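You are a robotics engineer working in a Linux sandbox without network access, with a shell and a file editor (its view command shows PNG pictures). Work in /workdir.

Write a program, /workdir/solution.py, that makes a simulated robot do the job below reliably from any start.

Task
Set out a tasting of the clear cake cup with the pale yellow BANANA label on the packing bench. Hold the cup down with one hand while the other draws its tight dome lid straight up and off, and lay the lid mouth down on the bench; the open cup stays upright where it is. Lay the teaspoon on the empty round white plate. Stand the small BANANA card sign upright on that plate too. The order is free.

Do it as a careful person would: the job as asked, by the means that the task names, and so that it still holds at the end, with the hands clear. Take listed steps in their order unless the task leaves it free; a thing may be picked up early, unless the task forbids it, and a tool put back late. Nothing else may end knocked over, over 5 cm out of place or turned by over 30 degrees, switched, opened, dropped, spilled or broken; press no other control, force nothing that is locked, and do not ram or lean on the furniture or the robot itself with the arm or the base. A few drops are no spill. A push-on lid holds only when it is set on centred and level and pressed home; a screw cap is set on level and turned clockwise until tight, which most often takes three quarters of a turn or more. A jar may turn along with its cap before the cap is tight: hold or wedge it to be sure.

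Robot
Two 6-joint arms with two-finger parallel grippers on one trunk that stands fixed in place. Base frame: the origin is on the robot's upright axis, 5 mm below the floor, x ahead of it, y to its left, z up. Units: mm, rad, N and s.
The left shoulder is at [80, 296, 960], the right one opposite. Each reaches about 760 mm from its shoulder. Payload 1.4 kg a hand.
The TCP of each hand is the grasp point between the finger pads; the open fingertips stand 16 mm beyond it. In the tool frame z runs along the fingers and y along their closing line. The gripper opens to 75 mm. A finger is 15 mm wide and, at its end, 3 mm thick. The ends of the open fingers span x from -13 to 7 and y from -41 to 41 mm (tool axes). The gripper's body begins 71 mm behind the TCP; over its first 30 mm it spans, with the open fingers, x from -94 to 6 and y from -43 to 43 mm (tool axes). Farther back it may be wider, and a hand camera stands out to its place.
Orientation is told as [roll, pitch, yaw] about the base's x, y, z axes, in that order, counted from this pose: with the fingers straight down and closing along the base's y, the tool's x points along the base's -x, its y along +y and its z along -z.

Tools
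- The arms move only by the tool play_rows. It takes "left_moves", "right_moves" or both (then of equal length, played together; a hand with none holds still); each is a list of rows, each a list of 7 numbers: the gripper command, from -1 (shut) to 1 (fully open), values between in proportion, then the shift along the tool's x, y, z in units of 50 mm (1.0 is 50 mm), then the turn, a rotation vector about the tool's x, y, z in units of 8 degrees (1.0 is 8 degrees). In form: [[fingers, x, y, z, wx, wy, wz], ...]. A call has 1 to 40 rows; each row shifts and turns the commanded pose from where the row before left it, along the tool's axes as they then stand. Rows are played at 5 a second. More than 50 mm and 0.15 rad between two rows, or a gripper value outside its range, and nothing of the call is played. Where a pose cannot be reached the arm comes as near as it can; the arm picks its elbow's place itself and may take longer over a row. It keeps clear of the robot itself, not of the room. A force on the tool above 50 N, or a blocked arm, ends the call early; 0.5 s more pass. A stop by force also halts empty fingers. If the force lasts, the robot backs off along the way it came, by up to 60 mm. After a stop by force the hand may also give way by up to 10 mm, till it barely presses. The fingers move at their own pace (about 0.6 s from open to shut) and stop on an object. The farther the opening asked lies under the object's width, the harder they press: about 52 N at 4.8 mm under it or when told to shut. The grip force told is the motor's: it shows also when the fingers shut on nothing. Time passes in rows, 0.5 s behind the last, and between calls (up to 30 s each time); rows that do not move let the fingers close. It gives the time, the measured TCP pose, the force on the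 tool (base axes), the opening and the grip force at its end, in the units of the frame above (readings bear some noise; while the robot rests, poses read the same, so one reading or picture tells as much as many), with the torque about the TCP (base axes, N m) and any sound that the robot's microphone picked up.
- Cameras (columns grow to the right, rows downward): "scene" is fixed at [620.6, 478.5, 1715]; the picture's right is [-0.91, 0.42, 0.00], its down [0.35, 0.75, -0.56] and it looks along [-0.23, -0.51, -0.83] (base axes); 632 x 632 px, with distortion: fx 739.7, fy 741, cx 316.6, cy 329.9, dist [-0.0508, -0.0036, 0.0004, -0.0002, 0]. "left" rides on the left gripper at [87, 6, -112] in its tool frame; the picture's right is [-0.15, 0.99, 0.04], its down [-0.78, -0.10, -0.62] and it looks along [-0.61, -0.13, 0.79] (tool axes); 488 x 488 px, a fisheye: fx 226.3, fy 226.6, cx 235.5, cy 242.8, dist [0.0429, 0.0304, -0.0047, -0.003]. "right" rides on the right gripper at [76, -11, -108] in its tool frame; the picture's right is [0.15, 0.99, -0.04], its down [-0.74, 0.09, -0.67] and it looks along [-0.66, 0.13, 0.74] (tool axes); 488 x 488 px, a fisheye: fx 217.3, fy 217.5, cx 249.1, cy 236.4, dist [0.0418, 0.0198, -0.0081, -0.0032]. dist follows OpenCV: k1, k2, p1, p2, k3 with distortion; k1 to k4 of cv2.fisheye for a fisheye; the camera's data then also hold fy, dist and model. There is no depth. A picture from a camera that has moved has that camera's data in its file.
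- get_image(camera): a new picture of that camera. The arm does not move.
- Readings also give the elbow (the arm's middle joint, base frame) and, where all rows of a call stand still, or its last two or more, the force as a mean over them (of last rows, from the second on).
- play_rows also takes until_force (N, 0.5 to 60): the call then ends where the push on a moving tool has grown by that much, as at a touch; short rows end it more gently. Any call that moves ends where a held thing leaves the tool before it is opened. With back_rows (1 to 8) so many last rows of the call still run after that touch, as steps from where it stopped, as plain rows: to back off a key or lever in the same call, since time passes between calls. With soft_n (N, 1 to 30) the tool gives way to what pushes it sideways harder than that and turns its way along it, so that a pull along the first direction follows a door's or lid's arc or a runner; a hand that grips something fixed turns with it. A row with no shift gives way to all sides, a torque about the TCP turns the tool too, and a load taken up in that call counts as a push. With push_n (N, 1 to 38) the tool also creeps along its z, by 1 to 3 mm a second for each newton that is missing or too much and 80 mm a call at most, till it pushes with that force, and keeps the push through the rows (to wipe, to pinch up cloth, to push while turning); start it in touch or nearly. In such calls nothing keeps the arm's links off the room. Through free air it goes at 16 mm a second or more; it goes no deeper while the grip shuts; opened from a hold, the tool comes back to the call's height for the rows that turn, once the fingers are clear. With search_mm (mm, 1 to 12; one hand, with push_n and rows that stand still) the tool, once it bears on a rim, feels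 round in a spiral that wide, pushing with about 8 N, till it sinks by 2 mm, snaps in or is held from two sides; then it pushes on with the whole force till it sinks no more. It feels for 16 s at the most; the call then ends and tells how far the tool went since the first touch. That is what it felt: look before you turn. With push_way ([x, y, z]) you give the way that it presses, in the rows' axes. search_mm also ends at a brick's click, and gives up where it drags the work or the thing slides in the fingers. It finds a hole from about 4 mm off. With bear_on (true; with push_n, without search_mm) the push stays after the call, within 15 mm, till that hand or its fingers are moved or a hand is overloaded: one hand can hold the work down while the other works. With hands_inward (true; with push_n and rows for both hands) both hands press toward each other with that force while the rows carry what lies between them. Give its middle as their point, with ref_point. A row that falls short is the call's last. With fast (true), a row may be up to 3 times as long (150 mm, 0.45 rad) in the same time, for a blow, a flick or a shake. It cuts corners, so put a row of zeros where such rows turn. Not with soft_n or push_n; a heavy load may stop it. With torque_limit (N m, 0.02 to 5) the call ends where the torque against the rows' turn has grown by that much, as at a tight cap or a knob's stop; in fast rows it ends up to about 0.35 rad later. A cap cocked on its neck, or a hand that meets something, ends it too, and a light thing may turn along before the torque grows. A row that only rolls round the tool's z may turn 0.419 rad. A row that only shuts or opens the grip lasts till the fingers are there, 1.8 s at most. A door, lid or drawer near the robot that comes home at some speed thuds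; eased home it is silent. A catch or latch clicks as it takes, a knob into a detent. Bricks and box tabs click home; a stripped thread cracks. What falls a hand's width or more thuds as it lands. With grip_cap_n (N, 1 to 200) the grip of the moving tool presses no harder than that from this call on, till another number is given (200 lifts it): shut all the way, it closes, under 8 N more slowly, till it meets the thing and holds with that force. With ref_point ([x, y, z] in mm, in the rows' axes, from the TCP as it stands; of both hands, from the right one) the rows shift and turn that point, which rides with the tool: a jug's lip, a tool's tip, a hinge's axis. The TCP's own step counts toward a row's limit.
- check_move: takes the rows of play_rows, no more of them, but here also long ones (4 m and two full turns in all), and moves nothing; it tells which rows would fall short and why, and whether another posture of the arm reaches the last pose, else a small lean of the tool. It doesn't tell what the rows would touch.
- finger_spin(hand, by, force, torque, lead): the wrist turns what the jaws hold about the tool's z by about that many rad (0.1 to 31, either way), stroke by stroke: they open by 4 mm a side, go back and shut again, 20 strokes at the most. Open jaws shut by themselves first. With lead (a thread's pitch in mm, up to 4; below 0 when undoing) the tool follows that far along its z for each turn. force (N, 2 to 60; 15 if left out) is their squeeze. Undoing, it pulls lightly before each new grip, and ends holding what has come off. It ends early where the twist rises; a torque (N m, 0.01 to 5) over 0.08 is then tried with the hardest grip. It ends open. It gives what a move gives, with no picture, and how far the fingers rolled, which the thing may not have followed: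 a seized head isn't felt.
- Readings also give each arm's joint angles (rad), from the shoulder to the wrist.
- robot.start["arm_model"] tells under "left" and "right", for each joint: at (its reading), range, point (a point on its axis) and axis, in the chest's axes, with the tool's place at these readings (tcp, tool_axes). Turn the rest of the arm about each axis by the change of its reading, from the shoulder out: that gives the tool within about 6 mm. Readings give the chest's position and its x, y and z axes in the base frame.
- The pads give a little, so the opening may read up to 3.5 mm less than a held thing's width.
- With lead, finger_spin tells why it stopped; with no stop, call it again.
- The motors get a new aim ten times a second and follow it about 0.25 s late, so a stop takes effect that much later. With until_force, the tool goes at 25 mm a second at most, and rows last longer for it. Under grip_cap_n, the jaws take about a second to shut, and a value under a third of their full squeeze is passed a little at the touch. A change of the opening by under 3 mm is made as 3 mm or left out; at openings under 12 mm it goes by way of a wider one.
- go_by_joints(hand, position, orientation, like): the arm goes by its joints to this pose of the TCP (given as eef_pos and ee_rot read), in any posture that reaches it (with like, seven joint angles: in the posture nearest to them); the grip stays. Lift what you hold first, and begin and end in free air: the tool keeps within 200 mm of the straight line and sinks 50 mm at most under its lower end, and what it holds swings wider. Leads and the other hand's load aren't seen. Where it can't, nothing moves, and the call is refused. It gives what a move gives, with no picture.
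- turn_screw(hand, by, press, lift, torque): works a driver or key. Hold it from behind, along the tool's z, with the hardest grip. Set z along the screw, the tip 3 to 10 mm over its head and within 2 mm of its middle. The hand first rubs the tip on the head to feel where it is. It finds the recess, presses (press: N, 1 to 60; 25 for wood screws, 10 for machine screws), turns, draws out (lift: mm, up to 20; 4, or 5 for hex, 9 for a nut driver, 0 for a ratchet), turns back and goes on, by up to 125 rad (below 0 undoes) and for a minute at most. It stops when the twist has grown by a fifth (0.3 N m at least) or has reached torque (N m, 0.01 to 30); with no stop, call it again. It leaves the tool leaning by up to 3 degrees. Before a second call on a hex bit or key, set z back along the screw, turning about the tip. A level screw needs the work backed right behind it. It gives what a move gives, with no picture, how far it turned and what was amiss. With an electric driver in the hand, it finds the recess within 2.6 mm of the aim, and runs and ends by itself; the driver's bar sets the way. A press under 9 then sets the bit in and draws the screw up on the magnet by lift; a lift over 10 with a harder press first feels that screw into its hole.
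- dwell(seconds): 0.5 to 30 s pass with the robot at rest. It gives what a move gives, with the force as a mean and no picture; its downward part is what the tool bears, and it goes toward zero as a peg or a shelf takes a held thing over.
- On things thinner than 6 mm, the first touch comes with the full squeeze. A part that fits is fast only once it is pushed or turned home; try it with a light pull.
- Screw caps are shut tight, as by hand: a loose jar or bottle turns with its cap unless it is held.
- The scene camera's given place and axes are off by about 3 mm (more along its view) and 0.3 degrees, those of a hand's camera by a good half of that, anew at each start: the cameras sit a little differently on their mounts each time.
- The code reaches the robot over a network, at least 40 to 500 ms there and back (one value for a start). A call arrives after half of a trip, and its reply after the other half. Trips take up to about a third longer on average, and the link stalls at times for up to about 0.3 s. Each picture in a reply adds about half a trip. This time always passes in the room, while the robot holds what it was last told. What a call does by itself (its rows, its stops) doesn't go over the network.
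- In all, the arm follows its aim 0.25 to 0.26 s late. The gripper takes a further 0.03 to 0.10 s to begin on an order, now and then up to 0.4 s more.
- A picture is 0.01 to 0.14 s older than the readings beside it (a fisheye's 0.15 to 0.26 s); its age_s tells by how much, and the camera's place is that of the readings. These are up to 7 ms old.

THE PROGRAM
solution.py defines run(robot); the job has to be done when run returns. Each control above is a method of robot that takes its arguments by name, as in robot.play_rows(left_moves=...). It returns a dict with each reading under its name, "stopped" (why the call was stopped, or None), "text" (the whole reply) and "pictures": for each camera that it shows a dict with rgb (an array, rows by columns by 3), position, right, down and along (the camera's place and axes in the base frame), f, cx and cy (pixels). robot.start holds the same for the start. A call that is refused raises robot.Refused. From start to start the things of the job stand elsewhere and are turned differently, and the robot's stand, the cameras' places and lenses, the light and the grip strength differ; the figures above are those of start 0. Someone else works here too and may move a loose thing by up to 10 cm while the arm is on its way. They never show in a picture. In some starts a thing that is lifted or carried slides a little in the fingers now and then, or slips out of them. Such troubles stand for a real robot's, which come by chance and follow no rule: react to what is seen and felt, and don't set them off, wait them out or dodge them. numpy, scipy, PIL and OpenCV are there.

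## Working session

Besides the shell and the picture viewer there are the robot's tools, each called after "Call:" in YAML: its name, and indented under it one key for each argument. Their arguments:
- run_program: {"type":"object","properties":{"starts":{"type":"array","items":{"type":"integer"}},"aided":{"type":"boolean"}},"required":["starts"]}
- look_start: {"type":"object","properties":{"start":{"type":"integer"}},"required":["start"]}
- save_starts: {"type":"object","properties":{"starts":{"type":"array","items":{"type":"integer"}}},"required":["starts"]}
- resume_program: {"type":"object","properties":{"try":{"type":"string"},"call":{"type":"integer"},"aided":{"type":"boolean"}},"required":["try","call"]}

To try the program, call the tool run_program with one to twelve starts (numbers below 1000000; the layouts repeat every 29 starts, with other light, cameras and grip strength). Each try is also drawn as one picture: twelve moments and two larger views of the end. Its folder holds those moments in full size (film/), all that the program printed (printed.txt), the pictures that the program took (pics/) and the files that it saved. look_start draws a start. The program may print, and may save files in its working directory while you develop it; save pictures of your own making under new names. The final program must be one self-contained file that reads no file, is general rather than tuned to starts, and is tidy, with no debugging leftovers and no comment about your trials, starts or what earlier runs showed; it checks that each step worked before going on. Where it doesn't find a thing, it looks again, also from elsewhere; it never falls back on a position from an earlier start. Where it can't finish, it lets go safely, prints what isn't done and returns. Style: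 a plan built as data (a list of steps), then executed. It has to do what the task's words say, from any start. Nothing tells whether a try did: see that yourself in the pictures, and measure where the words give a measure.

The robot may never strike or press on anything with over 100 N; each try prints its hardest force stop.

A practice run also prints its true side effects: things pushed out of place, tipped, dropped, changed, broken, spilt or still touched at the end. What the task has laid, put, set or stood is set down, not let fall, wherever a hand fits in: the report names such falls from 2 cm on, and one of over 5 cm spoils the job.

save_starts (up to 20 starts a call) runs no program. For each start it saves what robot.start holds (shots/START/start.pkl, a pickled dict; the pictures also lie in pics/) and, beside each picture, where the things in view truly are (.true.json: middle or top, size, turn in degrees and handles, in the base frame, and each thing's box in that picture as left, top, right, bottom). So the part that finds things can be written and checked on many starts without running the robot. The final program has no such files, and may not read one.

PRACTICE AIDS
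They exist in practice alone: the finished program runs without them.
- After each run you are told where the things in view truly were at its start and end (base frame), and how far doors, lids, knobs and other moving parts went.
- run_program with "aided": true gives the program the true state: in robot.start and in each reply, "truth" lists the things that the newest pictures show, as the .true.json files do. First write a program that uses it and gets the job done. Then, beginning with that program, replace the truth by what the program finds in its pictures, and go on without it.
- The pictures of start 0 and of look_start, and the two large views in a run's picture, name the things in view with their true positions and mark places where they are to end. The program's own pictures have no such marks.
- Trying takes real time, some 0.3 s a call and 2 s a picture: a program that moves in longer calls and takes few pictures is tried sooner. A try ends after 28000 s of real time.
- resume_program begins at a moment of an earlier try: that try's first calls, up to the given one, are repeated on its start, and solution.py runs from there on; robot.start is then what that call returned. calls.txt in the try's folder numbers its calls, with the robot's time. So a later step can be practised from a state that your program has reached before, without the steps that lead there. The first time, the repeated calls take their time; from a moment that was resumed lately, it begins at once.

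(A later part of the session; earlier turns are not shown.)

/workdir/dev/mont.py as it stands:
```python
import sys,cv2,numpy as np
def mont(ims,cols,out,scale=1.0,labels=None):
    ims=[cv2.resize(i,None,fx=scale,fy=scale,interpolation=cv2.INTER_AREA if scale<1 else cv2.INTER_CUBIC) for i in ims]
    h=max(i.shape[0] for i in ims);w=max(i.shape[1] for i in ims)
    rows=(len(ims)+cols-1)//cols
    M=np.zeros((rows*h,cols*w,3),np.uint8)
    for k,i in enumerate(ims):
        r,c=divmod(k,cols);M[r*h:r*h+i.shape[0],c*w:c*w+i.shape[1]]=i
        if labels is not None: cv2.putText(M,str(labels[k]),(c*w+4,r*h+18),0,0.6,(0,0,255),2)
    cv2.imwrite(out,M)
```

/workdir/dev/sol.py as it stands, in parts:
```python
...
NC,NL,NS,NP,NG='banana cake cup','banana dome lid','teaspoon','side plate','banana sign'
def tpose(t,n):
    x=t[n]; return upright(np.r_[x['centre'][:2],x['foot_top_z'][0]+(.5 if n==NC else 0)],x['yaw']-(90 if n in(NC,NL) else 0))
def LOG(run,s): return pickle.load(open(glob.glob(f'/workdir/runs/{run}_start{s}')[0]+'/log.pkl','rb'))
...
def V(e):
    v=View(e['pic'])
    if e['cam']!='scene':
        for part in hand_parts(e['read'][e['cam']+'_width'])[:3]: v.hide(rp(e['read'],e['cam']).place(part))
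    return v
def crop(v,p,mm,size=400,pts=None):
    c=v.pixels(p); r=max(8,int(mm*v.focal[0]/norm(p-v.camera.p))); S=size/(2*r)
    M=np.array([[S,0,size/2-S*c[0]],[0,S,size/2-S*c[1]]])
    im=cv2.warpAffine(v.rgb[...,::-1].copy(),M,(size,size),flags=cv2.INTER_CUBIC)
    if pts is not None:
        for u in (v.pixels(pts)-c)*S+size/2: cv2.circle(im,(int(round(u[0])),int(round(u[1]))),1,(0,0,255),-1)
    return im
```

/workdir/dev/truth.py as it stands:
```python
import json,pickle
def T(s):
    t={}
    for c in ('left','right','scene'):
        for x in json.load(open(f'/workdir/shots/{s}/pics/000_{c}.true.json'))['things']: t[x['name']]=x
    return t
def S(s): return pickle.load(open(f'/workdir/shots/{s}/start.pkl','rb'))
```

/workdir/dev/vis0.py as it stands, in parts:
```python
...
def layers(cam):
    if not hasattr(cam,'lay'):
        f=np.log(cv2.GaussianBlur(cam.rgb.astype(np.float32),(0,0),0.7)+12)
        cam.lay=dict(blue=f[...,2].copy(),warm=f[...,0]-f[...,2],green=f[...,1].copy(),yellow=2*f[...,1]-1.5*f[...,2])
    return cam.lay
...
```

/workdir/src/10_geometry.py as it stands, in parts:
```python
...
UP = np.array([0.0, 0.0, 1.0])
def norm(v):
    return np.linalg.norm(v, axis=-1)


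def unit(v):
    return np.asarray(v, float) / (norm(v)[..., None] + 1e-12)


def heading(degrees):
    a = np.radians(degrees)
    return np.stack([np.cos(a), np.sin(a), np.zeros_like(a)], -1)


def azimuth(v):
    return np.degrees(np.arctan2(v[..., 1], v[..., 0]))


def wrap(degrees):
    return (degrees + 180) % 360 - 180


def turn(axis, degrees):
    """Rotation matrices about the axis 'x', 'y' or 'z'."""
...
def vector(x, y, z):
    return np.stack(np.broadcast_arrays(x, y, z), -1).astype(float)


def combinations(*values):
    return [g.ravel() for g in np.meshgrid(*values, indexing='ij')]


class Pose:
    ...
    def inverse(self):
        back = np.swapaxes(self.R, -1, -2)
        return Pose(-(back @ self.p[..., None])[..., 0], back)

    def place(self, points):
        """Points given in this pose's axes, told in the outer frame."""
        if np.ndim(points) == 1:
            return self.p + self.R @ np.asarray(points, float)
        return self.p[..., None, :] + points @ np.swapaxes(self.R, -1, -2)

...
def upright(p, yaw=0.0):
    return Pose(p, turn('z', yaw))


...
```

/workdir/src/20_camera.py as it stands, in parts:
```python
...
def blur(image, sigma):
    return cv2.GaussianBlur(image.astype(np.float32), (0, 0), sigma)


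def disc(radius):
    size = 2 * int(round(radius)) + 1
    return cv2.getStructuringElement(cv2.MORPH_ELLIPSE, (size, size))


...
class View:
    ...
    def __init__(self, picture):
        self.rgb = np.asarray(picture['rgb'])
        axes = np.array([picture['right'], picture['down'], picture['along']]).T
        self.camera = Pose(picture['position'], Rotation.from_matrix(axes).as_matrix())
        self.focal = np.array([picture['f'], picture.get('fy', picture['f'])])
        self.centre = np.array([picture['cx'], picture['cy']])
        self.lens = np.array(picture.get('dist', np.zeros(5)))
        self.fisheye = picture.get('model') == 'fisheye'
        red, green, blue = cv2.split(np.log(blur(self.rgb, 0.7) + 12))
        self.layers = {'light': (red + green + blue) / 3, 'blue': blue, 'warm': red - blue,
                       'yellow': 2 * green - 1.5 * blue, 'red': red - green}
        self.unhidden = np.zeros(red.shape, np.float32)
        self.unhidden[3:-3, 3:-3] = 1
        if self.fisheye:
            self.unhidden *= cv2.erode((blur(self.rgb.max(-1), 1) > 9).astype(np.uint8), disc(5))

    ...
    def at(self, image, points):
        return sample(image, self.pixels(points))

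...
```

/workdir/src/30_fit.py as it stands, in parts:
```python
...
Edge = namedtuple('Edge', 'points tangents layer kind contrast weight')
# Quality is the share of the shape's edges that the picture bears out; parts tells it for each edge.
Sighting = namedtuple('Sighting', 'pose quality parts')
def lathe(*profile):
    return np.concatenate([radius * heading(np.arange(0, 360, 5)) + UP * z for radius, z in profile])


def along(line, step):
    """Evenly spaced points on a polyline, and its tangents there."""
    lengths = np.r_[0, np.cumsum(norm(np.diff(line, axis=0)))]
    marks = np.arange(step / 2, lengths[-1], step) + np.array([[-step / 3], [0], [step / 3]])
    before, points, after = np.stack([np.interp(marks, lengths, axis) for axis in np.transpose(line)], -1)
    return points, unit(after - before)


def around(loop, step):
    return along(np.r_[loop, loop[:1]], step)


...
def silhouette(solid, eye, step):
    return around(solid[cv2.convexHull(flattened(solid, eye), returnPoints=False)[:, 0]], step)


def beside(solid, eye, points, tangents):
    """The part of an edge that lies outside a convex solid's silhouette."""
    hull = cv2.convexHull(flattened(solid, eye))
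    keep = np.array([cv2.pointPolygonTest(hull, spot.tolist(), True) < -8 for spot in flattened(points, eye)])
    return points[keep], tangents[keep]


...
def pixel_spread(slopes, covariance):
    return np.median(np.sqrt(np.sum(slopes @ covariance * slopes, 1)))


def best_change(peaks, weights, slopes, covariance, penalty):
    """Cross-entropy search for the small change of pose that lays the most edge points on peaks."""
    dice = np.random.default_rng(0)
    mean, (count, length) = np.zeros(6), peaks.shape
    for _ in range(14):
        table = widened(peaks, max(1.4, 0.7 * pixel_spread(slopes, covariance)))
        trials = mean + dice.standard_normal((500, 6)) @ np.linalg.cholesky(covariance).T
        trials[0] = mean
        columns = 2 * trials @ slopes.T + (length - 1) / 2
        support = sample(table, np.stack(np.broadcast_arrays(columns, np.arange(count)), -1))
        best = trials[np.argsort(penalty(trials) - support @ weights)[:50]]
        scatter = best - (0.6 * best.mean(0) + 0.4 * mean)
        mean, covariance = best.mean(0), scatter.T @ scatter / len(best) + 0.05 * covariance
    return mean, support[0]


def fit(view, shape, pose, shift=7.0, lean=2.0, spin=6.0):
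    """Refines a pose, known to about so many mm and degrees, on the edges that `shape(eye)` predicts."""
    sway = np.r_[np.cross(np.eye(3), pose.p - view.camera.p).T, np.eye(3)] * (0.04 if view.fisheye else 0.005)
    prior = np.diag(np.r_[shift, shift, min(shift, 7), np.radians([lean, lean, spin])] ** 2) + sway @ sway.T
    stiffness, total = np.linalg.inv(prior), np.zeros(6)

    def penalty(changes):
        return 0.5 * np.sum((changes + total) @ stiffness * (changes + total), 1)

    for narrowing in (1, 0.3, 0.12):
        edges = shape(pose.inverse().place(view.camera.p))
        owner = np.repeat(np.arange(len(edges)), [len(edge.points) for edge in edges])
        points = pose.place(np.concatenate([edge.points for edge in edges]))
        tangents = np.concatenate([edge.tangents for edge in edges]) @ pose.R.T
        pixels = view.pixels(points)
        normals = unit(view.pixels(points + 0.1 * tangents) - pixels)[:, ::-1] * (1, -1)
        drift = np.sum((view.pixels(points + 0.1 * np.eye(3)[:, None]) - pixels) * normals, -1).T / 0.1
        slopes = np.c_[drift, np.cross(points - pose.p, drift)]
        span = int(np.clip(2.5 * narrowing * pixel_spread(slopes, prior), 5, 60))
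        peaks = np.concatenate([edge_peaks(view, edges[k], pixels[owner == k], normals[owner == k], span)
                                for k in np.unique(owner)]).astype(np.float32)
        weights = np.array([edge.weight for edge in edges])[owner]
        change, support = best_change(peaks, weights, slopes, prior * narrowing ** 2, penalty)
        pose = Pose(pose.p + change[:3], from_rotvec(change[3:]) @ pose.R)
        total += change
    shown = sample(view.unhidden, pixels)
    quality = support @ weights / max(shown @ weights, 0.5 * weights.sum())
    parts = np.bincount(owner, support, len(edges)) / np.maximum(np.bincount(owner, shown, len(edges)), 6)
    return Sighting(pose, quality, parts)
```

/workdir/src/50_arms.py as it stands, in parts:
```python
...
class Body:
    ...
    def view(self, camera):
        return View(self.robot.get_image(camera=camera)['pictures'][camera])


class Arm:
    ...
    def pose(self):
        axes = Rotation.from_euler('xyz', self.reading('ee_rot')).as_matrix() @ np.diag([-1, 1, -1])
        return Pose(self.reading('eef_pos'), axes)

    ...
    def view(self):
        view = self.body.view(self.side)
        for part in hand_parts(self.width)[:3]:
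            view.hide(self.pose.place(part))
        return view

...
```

View /workdir/dev/z.png

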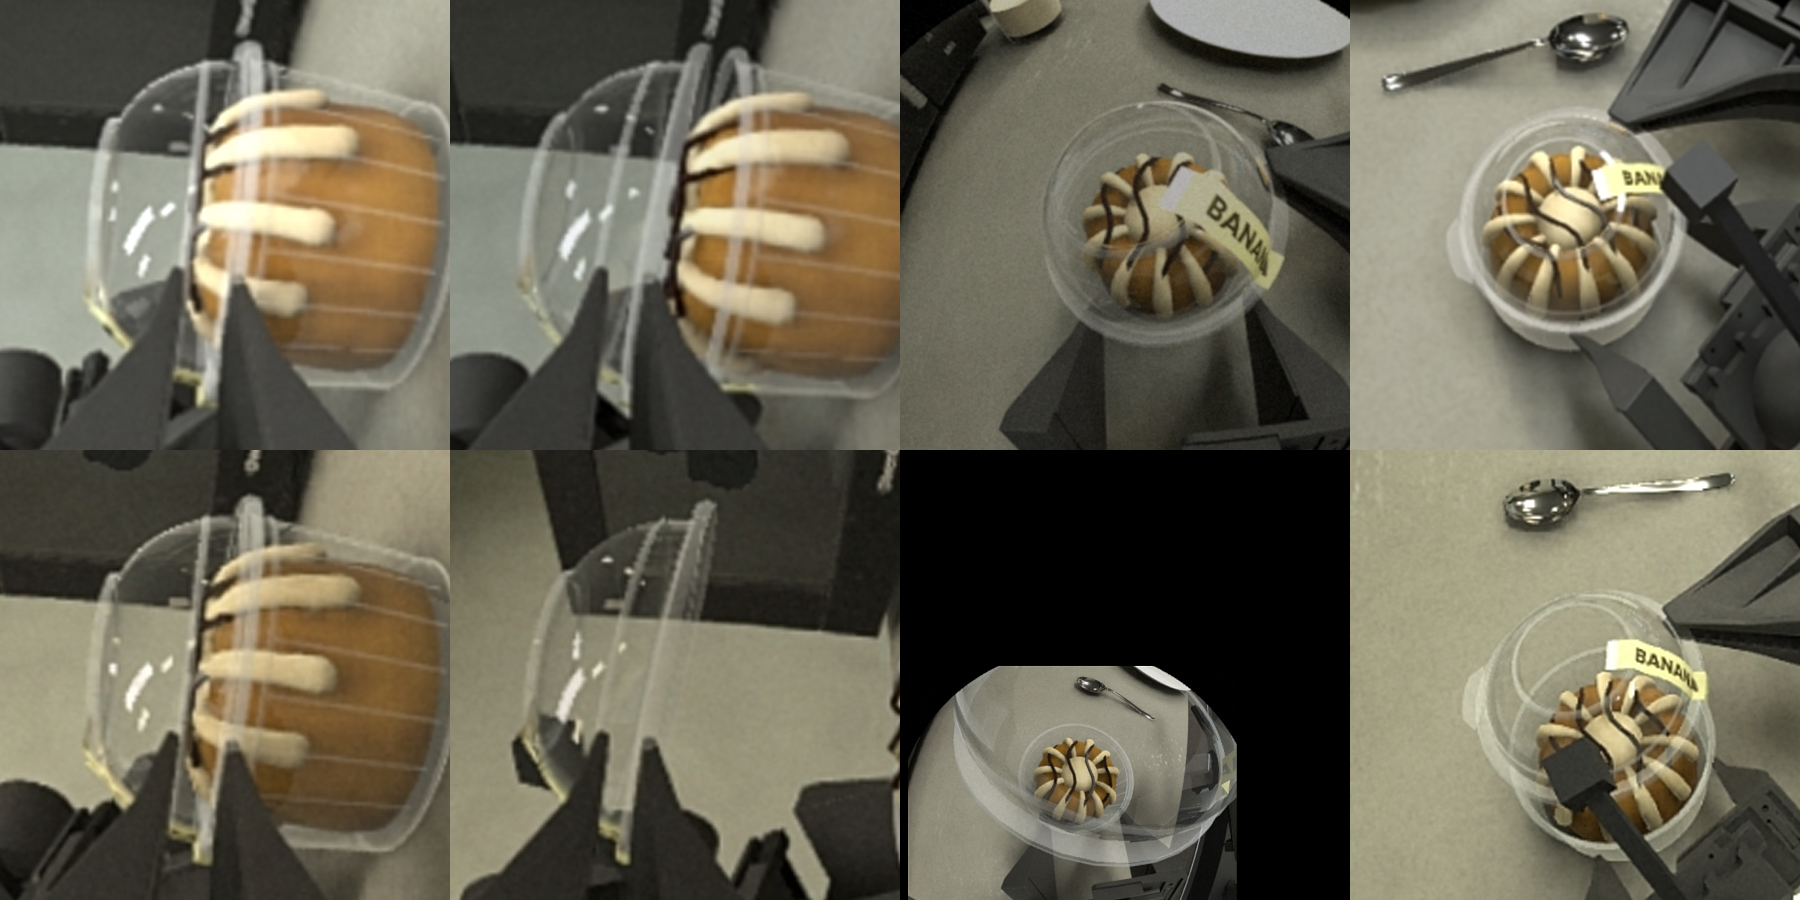

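```bash
cd /workdir && cat > dev/c1.py <<'E'
exec(open('/workdir/dev/sol.py').read())
def spoon_shape(g):
    a=np.radians(np.arange(-160,161,20))
    bowl=vector(g['bx']+g['ba']*np.cos(a),g['bb']*np.sin(a)*(1-g['egg']*.03*np.cos(a)),g['bz']-g['bs']*np.cos(a))
    side=vector((22,10,-10,-40,-62,-68,-70),(g['w0'],g['w0'],g['w1'],g['w2'],g['w3'],g['w3']-1.2,1),(g['z0'],g['z1'],g['z2'],g['z3'],g['z4'],g['z4'],g['z4']))
    loop=np.r_[bowl,side,side[::-1]*(1,-1,1)]
    e=[Edge(*around(loop,3),'light','border',.2,1.)]
    return lambda eye:e
SP=dict(bx=47.5,ba=22.5,bb=14.5,egg=3,bz=8,bs=1,w0=2,w1=2.7,w2=4,w3=4.8,z0=11,z1=13,z2=10,z3=5,z4=3)
def sign_shape(g,k=1):
    w,t=g['w'],g['t']
    lean=unit([0,g['y1']-g['y0'],g['h']]); n=np.cross([1,0,0],lean)*t/2   # toward the front
    b0,b1,t0,t1=vector((-w,w,-w,w),(g['y0'],)*2+(g['y1'],)*2,(g['z0'],)*2+(g['h'],)*2)
    def f(eye):
        E=[]
        def bar(a,b):
            o=unit(np.cross(b-a,eye-(a+b)/2))*t/2
            p,q=along(np.array([b+o,a+o])*k,3),along(np.array([a-o,b-o])*k,3)
            return np.r_[p[0],q[0]],np.r_[p[1],q[1]]
        E.append(Edge(*bar(t0,t1),'blue','step',.06,1.))
        for a,b in ((b0,t0),(b1,t1)): E.append(Edge(*bar(a,b),'blue','step',.06,.7))
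        E.append(Edge(*along(np.array([b0,b1])*k,3),'blue','border',.06,.7))
        foot=vector((-w,-w,w,w),(g['y0'],g['y2'],g['y2'],g['y0']),g['z0'])*k
        E.append(Edge(*beside(np.array([b0,b1,t0,t1])*k,eye,*along(foot,3)),'blue','border',.04,.7))
        return E
    return f
SG=dict(w=43.5,t=3,y0=-13,y1=0,y2=14.5,z0=1.5,h=48.5)
def data(name,tags):
    D=[]
    for s in range(12):
        for e in LOG('010',s):
            if (e['tag'],e['cam']) in tags and not (s==6 and e['cam']=='scene'): D.append((V(e),tpose(e['truth'],name),e['truth'][name]['size'][0]/89))
    return D
if __name__=='__main__':
    which=sys.argv[1]
    if which=='spoon': D=data(NS,[('survey','scene'),(NS,'left'),(NP,'left')]); g=dict(SP); mk=lambda g,k:spoon_shape(g)
    else: D=data(NG,[('survey','scene'),(NG,'right'),('survey','right')]); g=dict(SG); mk=sign_shape
    P=[fit(v,mk(g,k),T,shift=6).pose for v,T,k in D]
    def score(g): return np.mean([fit(v,mk(g,k),p,shift=2,lean=1,spin=1).quality for (v,T,k),p in zip(D,P)])
    best=score(g); print(best)
    for rnd,step in enumerate((1.5,.8,.5)):
        for key in g:
            for d in (step,-step):
                moved=False
                for _ in range(3):
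                    h=dict(g); h[key]+=d*(.5 if key in('w0','w1','w2','w3','t') else 1); sc=score(h)
                    if sc>best+.0005: best,g,moved=sc,h,True
                    else: break
                if moved: break
        P=[fit(v,mk(g,k),T,shift=6).pose for v,T,k in D]; best=score(g)
        print(round(best,3),{k:round(v,1) for k,v in g.items()},flush=True)
    ims=[crop(v,p.place((0,0,15)),80,260,p.place(np.concatenate([e.points for e in mk(g,k)(p.inverse().place(v.camera.p))]))) for (v,T,k),p in zip(D,P)]
    mont(ims[:21],7,f'/workdir/dev/z_{which}.png')
E
export OMP_NUM_THREADS=1 OPENBLAS_NUM_THREADS=1; (timeout 560 python3 dev/c1.py spoon > /tmp/a.txt 2>&1 & timeout 560 python3 dev/c1.py sign > /tmp/b.txt 2>&1; wait); cat /tmp/a.txt /tmp/b.txt; python3 -c "
import cv2,numpy as np
cv2.imwrite('/workdir/dev/z.png',np.vstack([cv2.imread(f'/workdir/dev/z_{w}.png') for w in ('spoon','sign')]))"
```

```text
0.3987726619942249
0.415 {'bx': 47.5, 'ba': 22.5, 'bb': 14.5, 'egg': 3, 'bz': 8, 'bs': 1, 'w0': 1.2, 'w1': 2.7, 'w2': 3.2, 'w3': 4.0, 'z0': 11, 'z1': 13, 'z2': 10, 'z3': 3.5, 'z4': 3}
0.422 {'bx': 47.5, 'ba': 22.5, 'bb': 14.5, 'egg': 3, 'bz': 8.8, 'bs': 1, 'w0': 1.2, 'w1': 2.3, 'w2': 3.6, 'w3': 4.0, 'z0': 10.2, 'z1': 13, 'z2': 9.2, 'z3': 3.5, 'z4': 3}
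0.432 {'bx': 47.5, 'ba': 22.5, 'bb': 14.0, 'egg': 3, 'bz': 8.8, 'bs': 0.5, 'w0': 1.2, 'w1': 2.3, 'w2': 3.4, 'w3': 4.0, 'z0': 10.2, 'z1': 12.5, 'z2': 9.2, 'z3': 3.5, 'z4': 3}
0.5653953422059366
0.613 {'w': 43.5, 't': 3.8, 'y0': -13, 'y1': 0, 'y2': 14.5, 'z0': 3.0, 'h': 48.5}
0.611 {'w': 43.5, 't': 3.8, 'y0': -13, 'y1': 0, 'y2': 14.5, 'z0': 3.0, 'h': 49.3}
0.611 {'w': 43.5, 't': 3.8, 'y0': -13, 'y1': 0, 'y2': 14.5, 'z0': 3.0, 'h': 49.3}
```

View /workdir/dev/z.png

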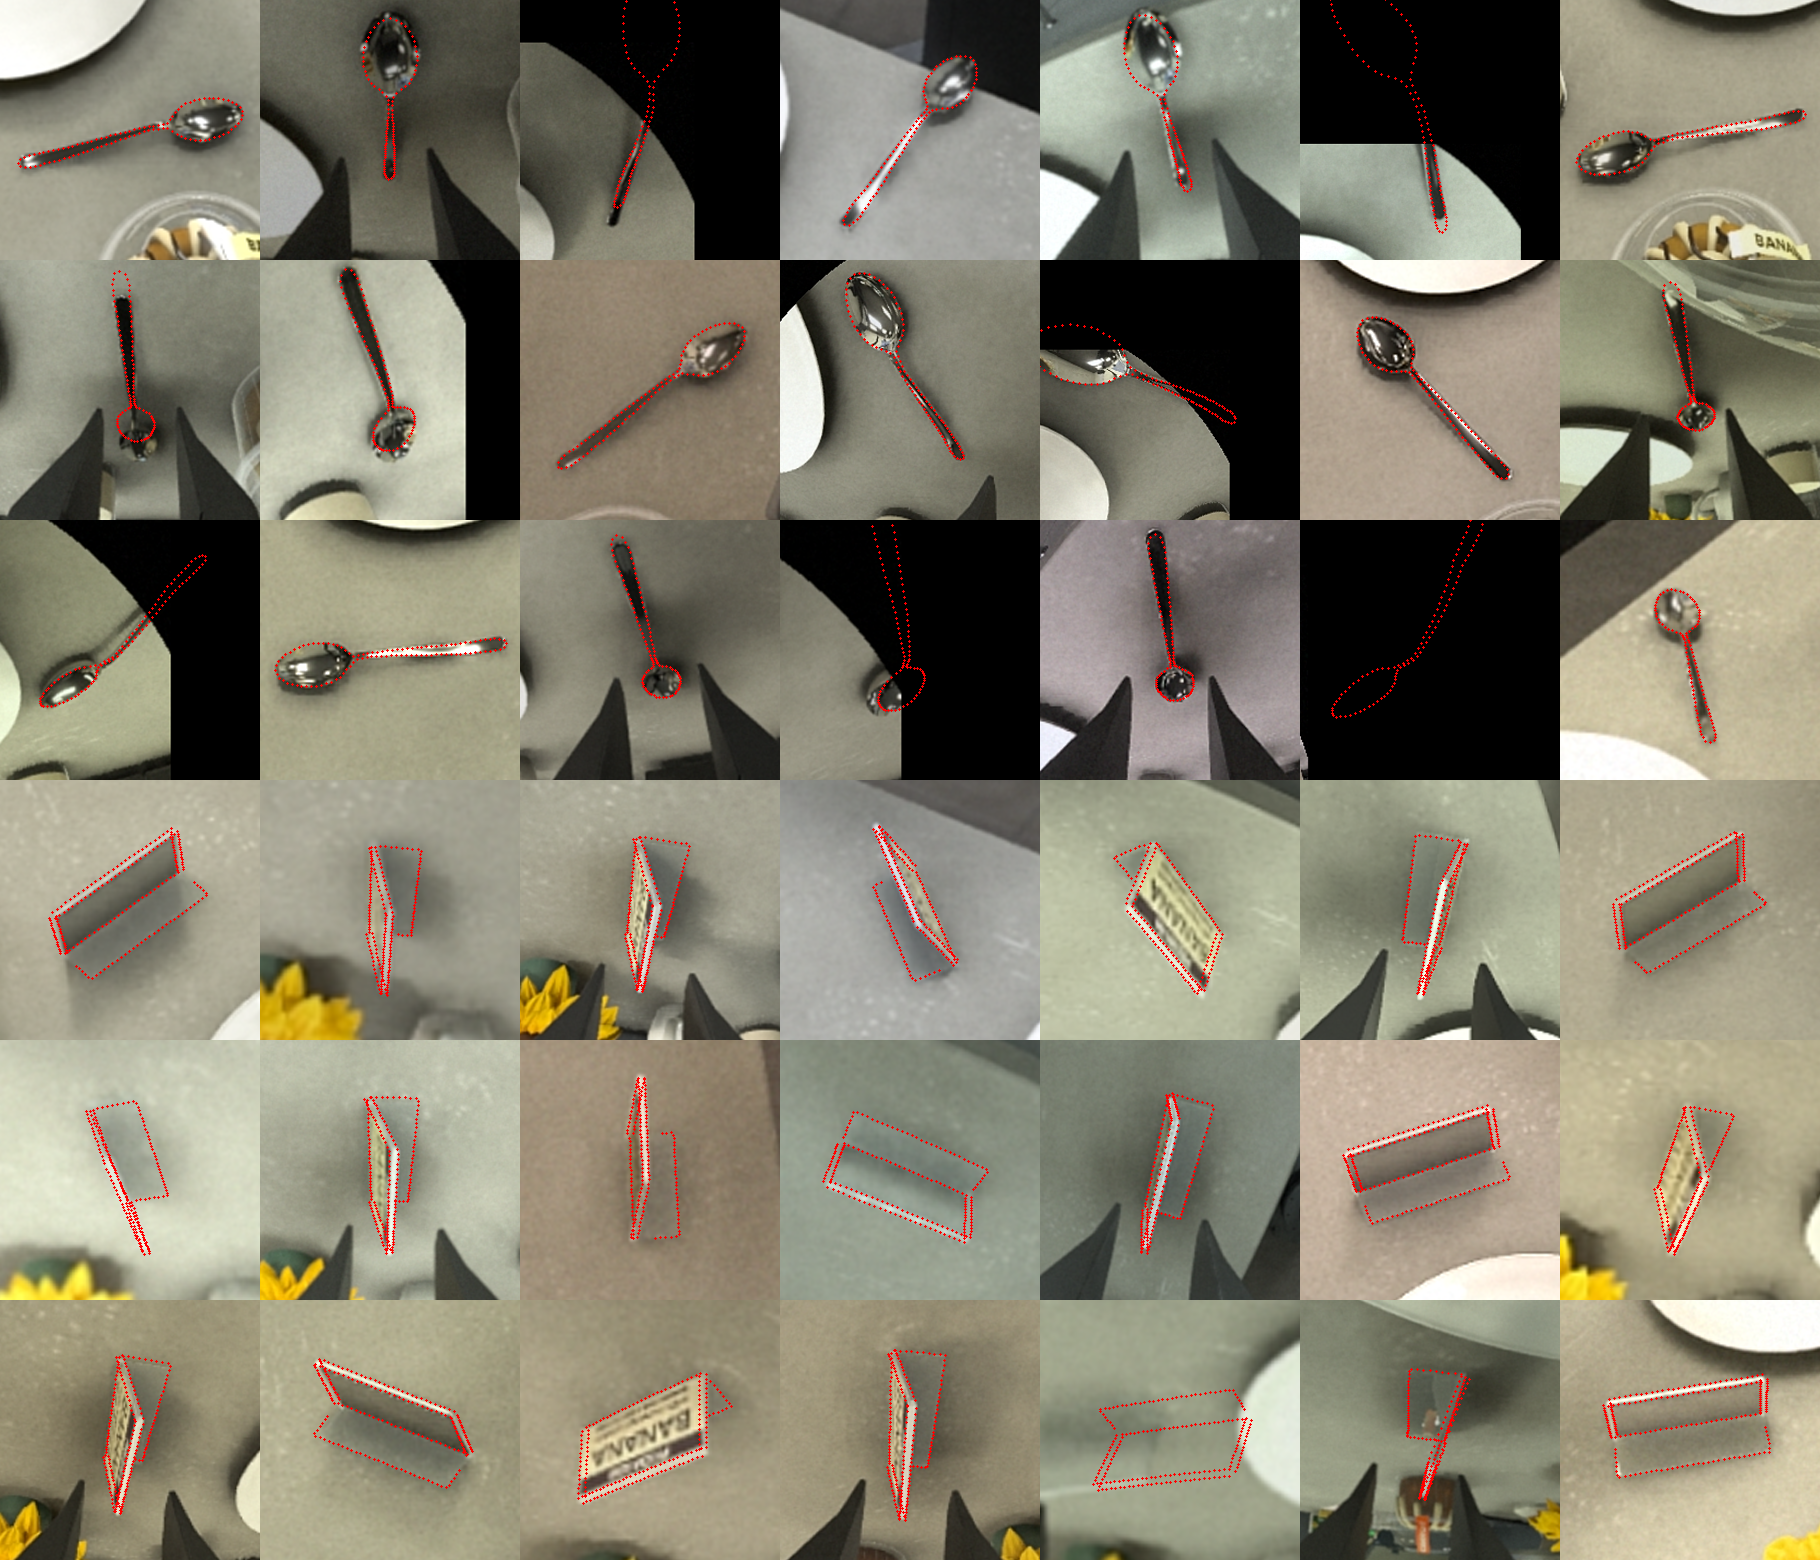

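```bash
cd /workdir && python3 - <<'E'
p='/workdir/src/20_camera.py'
s=open(p).read()
i=s.index("        red, green, blue ="); j=s.index("        self.unhidden = np.zeros")
s=s[:i]+'''        colours = np.log(blur(self.rgb, 0.7) + 12)
        red, green, blue = cv2.split(colours)
        background = np.log(cv2.medianBlur(self.rgb, 61 if self.fisheye else 45).astype(np.float32) + 12)
        unlike = np.tanh((np.abs(colours - background).mean(-1) / 0.3) ** 2)
        self.layers = {'light': colours.mean(-1), 'blue': blue, 'warm': red - blue, 'red': red - green,
                       'yellow': 2 * green - 1.5 * blue, 'unlike': cv2.morphologyEx(unlike, cv2.MORPH_CLOSE, disc(3))}
'''+s[j:]
s=s.replace("self.rgb = np.asarray(picture['rgb'])","self.rgb = np.ascontiguousarray(picture['rgb'], np.uint8)")
open(p,'w').write(s)
E
cat > src/35_shapes.py <<'E'


# ---------------------------------------------------------------- the things' shapes, with their origins underneath

# The cup's x points to the label. The lid's shape is told in the cup's axes.
CUP_HEIGHT, FLANGE_HEIGHT, CAKE_TOP, LID_TOP, LID_RADIUS = 56.0, 58.5, 64.0, 93.0, 55.5
CUP_WALL = lathe((44.5, 0), (46.5, 2), (49.8, 56))
FLANGE = lathe((54, 54.8), (54, 58.8), (53, 59.8))
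CAKE = lathe((37.6, 4), (39.8, 12), (40, 35), (37.5, 50), (30.6, 60), (22, 64))
LABEL = vector((17, 27, 36, 43.5, 48, 50.7), 7.4, (94.8, 94.8, 88, 80, 71, 63))
MIRROR = np.array([1, -1, 1])

PLATE_RADIUS, PLATE_HEIGHT, PLATE_FLOOR = 100.0, 20.0, 9.0
PLATE_RIM = lathe((PLATE_RADIUS, PLATE_HEIGHT - 1))

# The spoon's x points to its bowl.
SPOON_BOWL = heading(np.arange(-160, 161, 20)) * (22.5, 14.2, 0) + (47, 0, 9)
SPOON_HANDLE = vector((22, 10, -10, -40, -62, -70), (1.5, 1.5, 2.3, 3.4, 4, 2), (10.2, 12.5, 9.2, 3.5, 3, 3))
SPOON_OUTLINE = np.r_[SPOON_BOWL, SPOON_HANDLE, SPOON_HANDLE[::-1] * MIRROR][::-1]

# The sign's card runs along its x and leans back, toward its y, over the foot.
SIGN_LEAN = 15.5
SIGN_CARD = vector((-43.5, -43.5, 43.5, 43.5), (-13, 0, 0, -13), (3, 49, 49, 3))
SIGN_FOOT = vector((-43.5, -43.5, 43.5, 43.5), (-13, 14.5, 14.5, -13), 3)


def label_edge(points, tangents):
    return Edge(np.r_[points, points * MIRROR], np.r_[tangents, -tangents], 'yellow', 'step', 0.15, 1.0)


def lid_edges(eye):
    points, tangents = along(LABEL, 2.5)
    facing = np.sum(np.cross(tangents, (0, 1, 0)) * unit(eye - points), 1)
    shown = np.abs(facing) > 0.2
    return [label_edge(points[shown], (tangents * np.sign(facing)[:, None])[shown]),
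            Edge(*around(lathe((28, 92.4)), 4), 'blue', 'ridge', 0.04, 0.6),
            Edge(*silhouette(FLANGE, eye, 4), 'blue', 'step', 0.05, 1.0)]


def cup_edges(eye):
    return lid_edges(eye) + [Edge(*beside(FLANGE, eye, *silhouette(CUP_WALL, eye, 4)), 'blue', 'step', 0.05, 1.0),
                             Edge(*silhouette(CAKE, eye, 4), 'warm', 'step', 0.15, 0.6)]


def plate_edges(eye):
    return [Edge(*silhouette(PLATE_RIM, eye, 5), 'light', 'step', 0.1, 1.0)]


def spoon_edges(eye):
    outline = around(SPOON_OUTLINE, 3)
    return [Edge(*outline, 'unlike', 'step', 0.25, 1.0), Edge(*outline, 'light', 'border', 0.15, 0.5)]


def sign_edges(eye):
    edges = []
    for a, b, weight in zip(SIGN_CARD, SIGN_CARD[1:], (0.7, 1.0, 0.7)):
        points, tangents = along(np.array([a, b]), 3)
        half = 1.9 * unit(np.cross(b - a, eye - a))
        edges.append(Edge(np.r_[points + half, points - half], np.r_[-tangents, tangents], 'blue', 'step', 0.06, weight))
    return edges + [Edge(*along(SIGN_CARD[[0, 3]], 3), 'blue', 'border', 0.06, 0.7),
                    Edge(*beside(SIGN_CARD, eye, *along(SIGN_FOOT, 3)), 'blue', 'border', 0.04, 0.7)]


# A sketch is a few edges that look alike from every side; a thing counts as seen from its least quality on.
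Thing = namedtuple('Thing', 'name shape sketch yaws least_quality')

CUP = Thing('banana cake cup', cup_edges,
            [Edge(*around(lathe((54, 57))[::-1], 24), 'blue', 'step', 0.04, 1.0),
             Edge(*around(lathe((39, 35))[::-1], 24), 'warm', 'step', 0.1, 1.5), label_edge(*along(LABEL, 14))],
            np.arange(0, 360, 12), 0.2)
PLATE = Thing('plate', plate_edges, [Edge(*around(PLATE_RIM[::-1], 16), 'light', 'step', 0.1, 1.0)], [0], 0.45)
SPOON = Thing('teaspoon', spoon_edges, [Edge(*around(SPOON_OUTLINE, 11), 'unlike', 'step', 0.2, 1.0)],
              np.arange(0, 360, 8), 0.25)
SIGN = Thing('sign', sign_edges,
             [Edge(*along(SIGN_CARD, 10), 'blue', 'ridge', 0.04, 1.0),
              Edge(*along(SIGN_CARD[[0, 3]], 12), 'blue', 'border', 0.05, 1.0)],
             np.arange(0, 360, 10), 0.25)
E
cat > src/40_find.py <<'E'


# ---------------------------------------------------------------- finding things on the bench

def edge_maps(view, edge, tolerance):
    """For 16 directions of its normal: how well this kind of edge shows near each pixel, beyond the clutter there."""
    column, row = np.meshgrid(*[np.arange(-8.0, 9.0)] * 2)
    maps = []
    for x, y, _ in heading(np.arange(16) * 22.5):
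        across = x * column + y * row
        bell = np.exp(-0.5 * (across / 1.2) ** 2 - 0.5 * ((x * row - y * column) / 3) ** 2)
        kernel = bell * (np.average(across ** 2, weights=bell) - across ** 2 if edge.kind == 'ridge' else -across)
        signal = cv2.filter2D(view.layers[edge.layer], -1, kernel / kernel[kernel > 0].sum()) / edge.contrast
        signal = (signal if edge.kind == 'border' else np.maximum(signal, 0)) ** 2
        maps.append(cv2.dilate(signal / (1 + signal) * view.unhidden, disc(tolerance)))
    return np.array(maps) - blur(np.mean(maps, 0), 2 * tolerance)


def likely_poses(view, thing, places, count):
    """The poses, at distinct places, in which the thing's sketch suits the picture best."""
    places = places[view.at(view.unhidden, places + UP * 20) > 0]
    scores = np.zeros((len(thing.yaws), len(places)))
    slopes = np.moveaxis(view.pixels(places + np.eye(3)[:, None]) - view.pixels(places), 0, 1)
    for edge in thing.sketch:
        maps = edge_maps(view, edge, 3)
        for score, axes in zip(scores, turn('z', thing.yaws)):
            pixels = view.pixels(places[:, None] + edge.points @ axes.T)
            column, row = np.clip(pixels.round(), 0, np.array(maps.shape[:0:-1]) - 1).astype(int).T
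            direction = np.round(azimuth(edge.tangents @ axes.T @ slopes) / 22.5 - 4).astype(int).T % 16
            score += edge.weight * maps[direction, row, column].sum(0)
    poses = []
    while len(poses) < count and scores.max(initial=0) > 0:
        k, n = np.unravel_index(np.argmax(scores), scores.shape)
        poses.append(upright(places[n], thing.yaws[k]))
        scores[np.ix_(np.abs(wrap(np.subtract(thing.yaws, thing.yaws[k]))) < 50, norm(places - places[n]) < 25)] = 0
    return poses


def grid(centre, reach_x, reach_y, step=6.0):
    x, y = combinations(np.arange(-reach_x, reach_x + 1, step), np.arange(-reach_y, reach_y + 1, step))
    return centre + vector(x, y, 0)
E
python3 - <<'E'
p='/workdir/src/30_fit.py'
s=open(p).read()
s=s.replace("    return mean, support[0]\n","    return mean, support[0] - table[:, [1, 2, -3, -2]].mean(1)\n")
s=s.replace("# Quality is the share of the shape's edges that the picture bears out; parts tells it for each edge.","# Quality is the share of the shape's edges that the picture bears out beyond chance; parts tells it for each edge.")
s=s.replace("pixel_spread(slopes, prior), 5, 60))","pixel_spread(slopes, prior), 8, 60))")
open(p,'w').write(s)
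E
cat > dev/c2.py <<'E'
exec(open('/workdir/dev/sol.py').read())
TH={'cup':(CUP,NC),'plate':(PLATE,NP),'spoon':(SPOON,NS),'sign':(SIGN,NG)}
for w in sys.argv[1:]:
  thing,N=TH[w]; print(w); t0=time.time(); cnt=0
  for s in range(12):
    o=[]
    for e in LOG('010',s)[:3]:
        if e['cam']==('left' if w=='sign' else 'right') and w!='plate': continue
        v=V(e); T=tpose(e['truth'],N); cnt+=1
        S=[fit(v,thing.shape,p,shift=4) for p in likely_poses(v,thing,grid(np.array([530,-50,T.p[2]]),230,570),6)]
        good=[norm(np.cross(unit(x.pose.p-v.camera.p),T.p-v.camera.p))<(15 if e['cam']=='scene' else 35) and (w=='plate' or abs(wrap(x.pose.yaw-T.yaw))<18) for x in S]
        g=max([(x.quality,-i) for i,(x,k) in enumerate(zip(S,good)) if k],default=(0,-9)); b=max([(x.quality,norm(x.pose.p-T.p)) for x,k in zip(S,good) if not k],default=(0,0))
        o.append('%s %.2f(%d) bad %.2f@%3d%s'%(e['cam'][0],g[0],-g[1],*b,'!' if b[0]>g[0] else ' ')+(' dz%3d'%(S[-g[1]].pose.p[2]-T.p[2]) if g[0] else ''))
    print('%2d'%s,' | '.join(o))
  print((time.time()-t0)/cnt)
E
export OMP_NUM_THREADS=1 OPENBLAS_NUM_THREADS=1; (python3 dev/c2.py cup spoon > /tmp/a.txt 2>&1 & python3 dev/c2.py plate sign > /tmp/b.txt 2>&1; wait); cat /tmp/a.txt /tmp/b.txt
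```

```text
cup
 0 s 0.51(0) bad 0.45@  5  dz  1 | l 0.39(1) bad 0.39@ 19! dz -5
 1 s 0.49(0) bad 0.41@ 12  dz  8 | l 0.29(2) bad 0.29@ 10  dz  1
 2 s 0.45(0) bad 0.43@  5  dz  0 | l 0.00(9) bad 0.24@542!
 3 s 0.45(0) bad 0.38@ 16  dz 14 | l 0.46(2) bad 0.44@  9  dz  2
 4 s 0.49(0) bad 0.44@  6  dz  0 | l 0.33(0) bad 0.33@ 13  dz -6
 5 s 0.45(0) bad 0.38@ 10  dz  4 | l 0.40(0) bad 0.38@  9  dz  1
 6 s 0.00(9) bad 0.09@199! | l 0.33(0) bad 0.29@ 21  dz -6
 7 s 0.00(9) bad 0.33@  3! | l 0.33(2) bad 0.32@ 24  dz-12
 8 s 0.48(0) bad 0.38@ 13  dz 12 | l 0.34(1) bad 0.31@ 28  dz 21
 9 s 0.43(0) bad 0.39@  6  dz -1 | l 0.00(9) bad 0.34@ 26!
10 s 0.47(0) bad 0.41@ 17  dz 12 | l 0.30(0) bad 0.21@533  dz-10
11 s 0.50(0) bad 0.49@ 13  dz  6 | l 0.41(0) bad 0.40@  9  dz -2
2.3821984926859536
spoon
 0 s 0.34(0) bad 0.20@252  dz  0 | l 0.32(0) bad 0.29@208  dz  0
 1 s 0.33(0) bad 0.33@396! dz  2 | l 0.39(0) bad 0.33@488  dz  0
 2 s 0.30(0) bad 0.25@217  dz  1 | l 0.52(0) bad 0.33@ 10  dz  5
 3 s 0.34(0) bad 0.41@548! dz  2 | l 0.46(0) bad 0.41@366  dz  1
 4 s 0.44(0) bad 0.20@230  dz  1 | l 0.50(0) bad 0.35@ 33  dz  3
 5 s 0.35(0) bad 0.27@182  dz  1 | l 0.42(0) bad 0.30@254  dz  3
 6 s 0.00(9) bad 0.40@370! | l 0.54(0) bad 0.37@246  dz  5
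 7 s 0.54(0) bad 0.34@377  dz  0 | l 0.32(0) bad 0.34@142! dz -1
 8 s 0.36(0) bad 0.29@240  dz  0 | l 0.45(0) bad 0.33@361  dz  4
 9 s 0.37(0) bad 0.36@311  dz  0 | l 0.51(0) bad 0.38@408  dz  1
10 s 0.43(0) bad 0.28@241  dz  3 | l 0.34(0) bad 0.39@373! dz  2
11 s 0.00(9) bad 0.39@256! | l 0.54(0) bad 0.32@350  dz  0
2.310275912284851
plate
 0 s 0.90(0) bad 0.11@262  dz -6 | l 0.00(9) bad 0.72@ 44! | r 0.90(3) bad 0.13@ 71  dz -7
 1 s 0.88(0) bad 0.12@250  dz  3 | l 0.50(1) bad 0.18@452  dz  5 | r 0.64(5) bad 0.21@317  dz 14
 2 s 0.92(0) bad 0.13@ 91  dz -3 | l 0.57(0) bad 0.17@493  dz -4 | r 0.71(3) bad 0.22@368  dz -2
 3 s 0.91(0) bad 0.14@252  dz  2 | l 0.88(1) bad 0.00@  0  dz 12 | r 0.89(0) bad 0.00@  0  dz-12
 4 s 0.94(0) bad 0.12@283  dz -3 | l 0.82(0) bad 0.19@262  dz -8 | r 0.91(1) bad 0.34@384  dz  7
 5 s 0.92(0) bad 0.11@ 93  dz -3 | l 0.86(2) bad 0.00@  0  dz  3 | r 0.90(2) bad 0.32@270  dz -1
 6 s 0.59(0) bad 0.19@551  dz -5 | l 0.00(9) bad 0.58@ 70! | r 0.83(0) bad 0.36@ 72  dz 16
 7 s 0.85(0) bad 0.15@459  dz  2 | l 0.00(9) bad 0.53@ 52! | r 0.87(0) bad 0.26@599  dz  6
 8 s 0.92(0) bad 0.10@258  dz  3 | l 0.00(9) bad 0.87@ 35! | r 0.90(0) bad 0.35@ 67  dz-16
 9 s 0.91(0) bad 0.25@489  dz -2 | l 0.72(1) bad 0.20@524  dz-12 | r 0.86(1) bad 0.32@582  dz  8
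10 s 0.95(0) bad 0.10@266  dz -1 | l 0.74(1) bad 0.45@ 82  dz-19 | r 0.89(0) bad 0.21@238  dz  1
11 s 0.95(0) bad 0.16@384  dz -7 | l 0.85(2) bad 0.18@603  dz -4 | r 0.88(0) bad 0.27@604  dz  8
0.4531707962354024
sign
 0 s 0.00(9) bad 0.40@224! | r 0.00(9) bad 0.37@430!
 1 s 0.54(0) bad 0.18@207  dz  2 | r 0.00(9) bad 0.32@577!
 2 s 0.00(9) bad 0.42@170! | r 0.00(9) bad 0.42@445!
 3 s 0.59(5) bad 0.41@125  dz  6 | r 0.00(9) bad 0.32@381!
 4 s 0.00(9) bad 0.41@270! | r 0.00(9) bad 0.34@368!
 5 s 0.00(9) bad 0.42@213! | r 0.00(9) bad 0.39@325!
 6 s 0.00(9) bad 0.28@771! | r 0.00(9) bad 0.31@318!
 7 s 0.51(0) bad 0.51@  5! dz -4 | r 0.00(9) bad 0.43@194!
 8 s 0.00(9) bad 0.14@260! | r 0.00(9) bad 0.36@121!
 9 s 0.00(9) bad 0.42@360! | r 0.00(9) bad 0.36@340!
10 s 0.00(9) bad 0.43@229! | r 0.00(9) bad 0.32@401!
11 s 0.00(9) bad 0.26@557! | r 0.00(9) bad 0.34@477!
1.9242030680179596
```

```bash
cd /workdir && python3 - <<'E'
p='/workdir/src/40_find.py'
s=open(p).read()
i=s.index("        across = x * column"); j=s.index("        maps.append")
s=s[:i]+'''        across, lengthwise = x * column + y * row, x * row - y * column
        bells = [np.exp(-0.5 * ((across - offset) / 0.7) ** 2 - 0.5 * (lengthwise / 3) ** 2)
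                 for offset in ((0, -3, 3) if edge.kind == 'ridge' else (-1.5, 1.5))]
        inside, *outside = [cv2.filter2D(view.layers[edge.layer], -1, bell / bell.sum()) for bell in bells]
        signal = (inside - np.max(outside, 0)) / edge.contrast
        signal = (signal if edge.kind == 'border' else np.maximum(signal, 0)) ** 2
'''+s[j:]
s+='''

def bare_bench(view, plate):
    """The pixels that show the empty bench: the even region that surrounds the plate."""
    light = blur(np.log(cv2.medianBlur(view.rgb, 5).mean(-1) + 12), 1)
    even = (cv2.morphologyEx(light, cv2.MORPH_GRADIENT, disc(2)) < 0.085) & (view.unhidden > 0)
    _, regions = cv2.connectedComponents(cv2.erode(even.astype(np.uint8), disc(2)), connectivity=4)
    ring = view.pixels(plate.p + lathe((PLATE_RADIUS + 30, 0), (PLATE_RADIUS + 60, 0), (PLATE_RADIUS + 150, 0)))
    column, row = np.clip(ring.round(), 0, np.array(light.shape[::-1]) - 1).astype(int).T
    usable = regions[row, column] > 0
    if not usable.any():
        return np.zeros_like(light)
    votes = np.bincount(regions[row, column][usable], np.exp(2 * light[row, column][usable]))
    bench = np.isin(regions, np.flatnonzero(votes > 0.3 * votes.max()))
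    return cv2.dilate(bench.astype(np.float32), disc(3))
'''
open(p,'w').write(s)
E
cat > dev/c3.py <<'E'
exec(open('/workdir/dev/sol.py').read())
ims=[]
for s in range(12):
    for e in LOG('010',s)[:3]:
        v=V(e); T=tpose(e['truth'],NP); b=bare_bench(v,T)
        X,Y=np.meshgrid(np.arange(850,250,-3.),np.arange(550,-650,-3.),indexing='ij'); P=vector(X,Y,T.p[2])
        im=v.at(v.rgb,P)[...,::-1].copy(); m=v.at(b,P)>.5; im[m,1]=np.minimum(im[m,1].astype(int)+60,255); im[m,2]//=2; ims.append(im)
mont(ims,6,'/workdir/dev/z.png',.8)
E
python3 dev/c3.py
```

```text
(no output)
```

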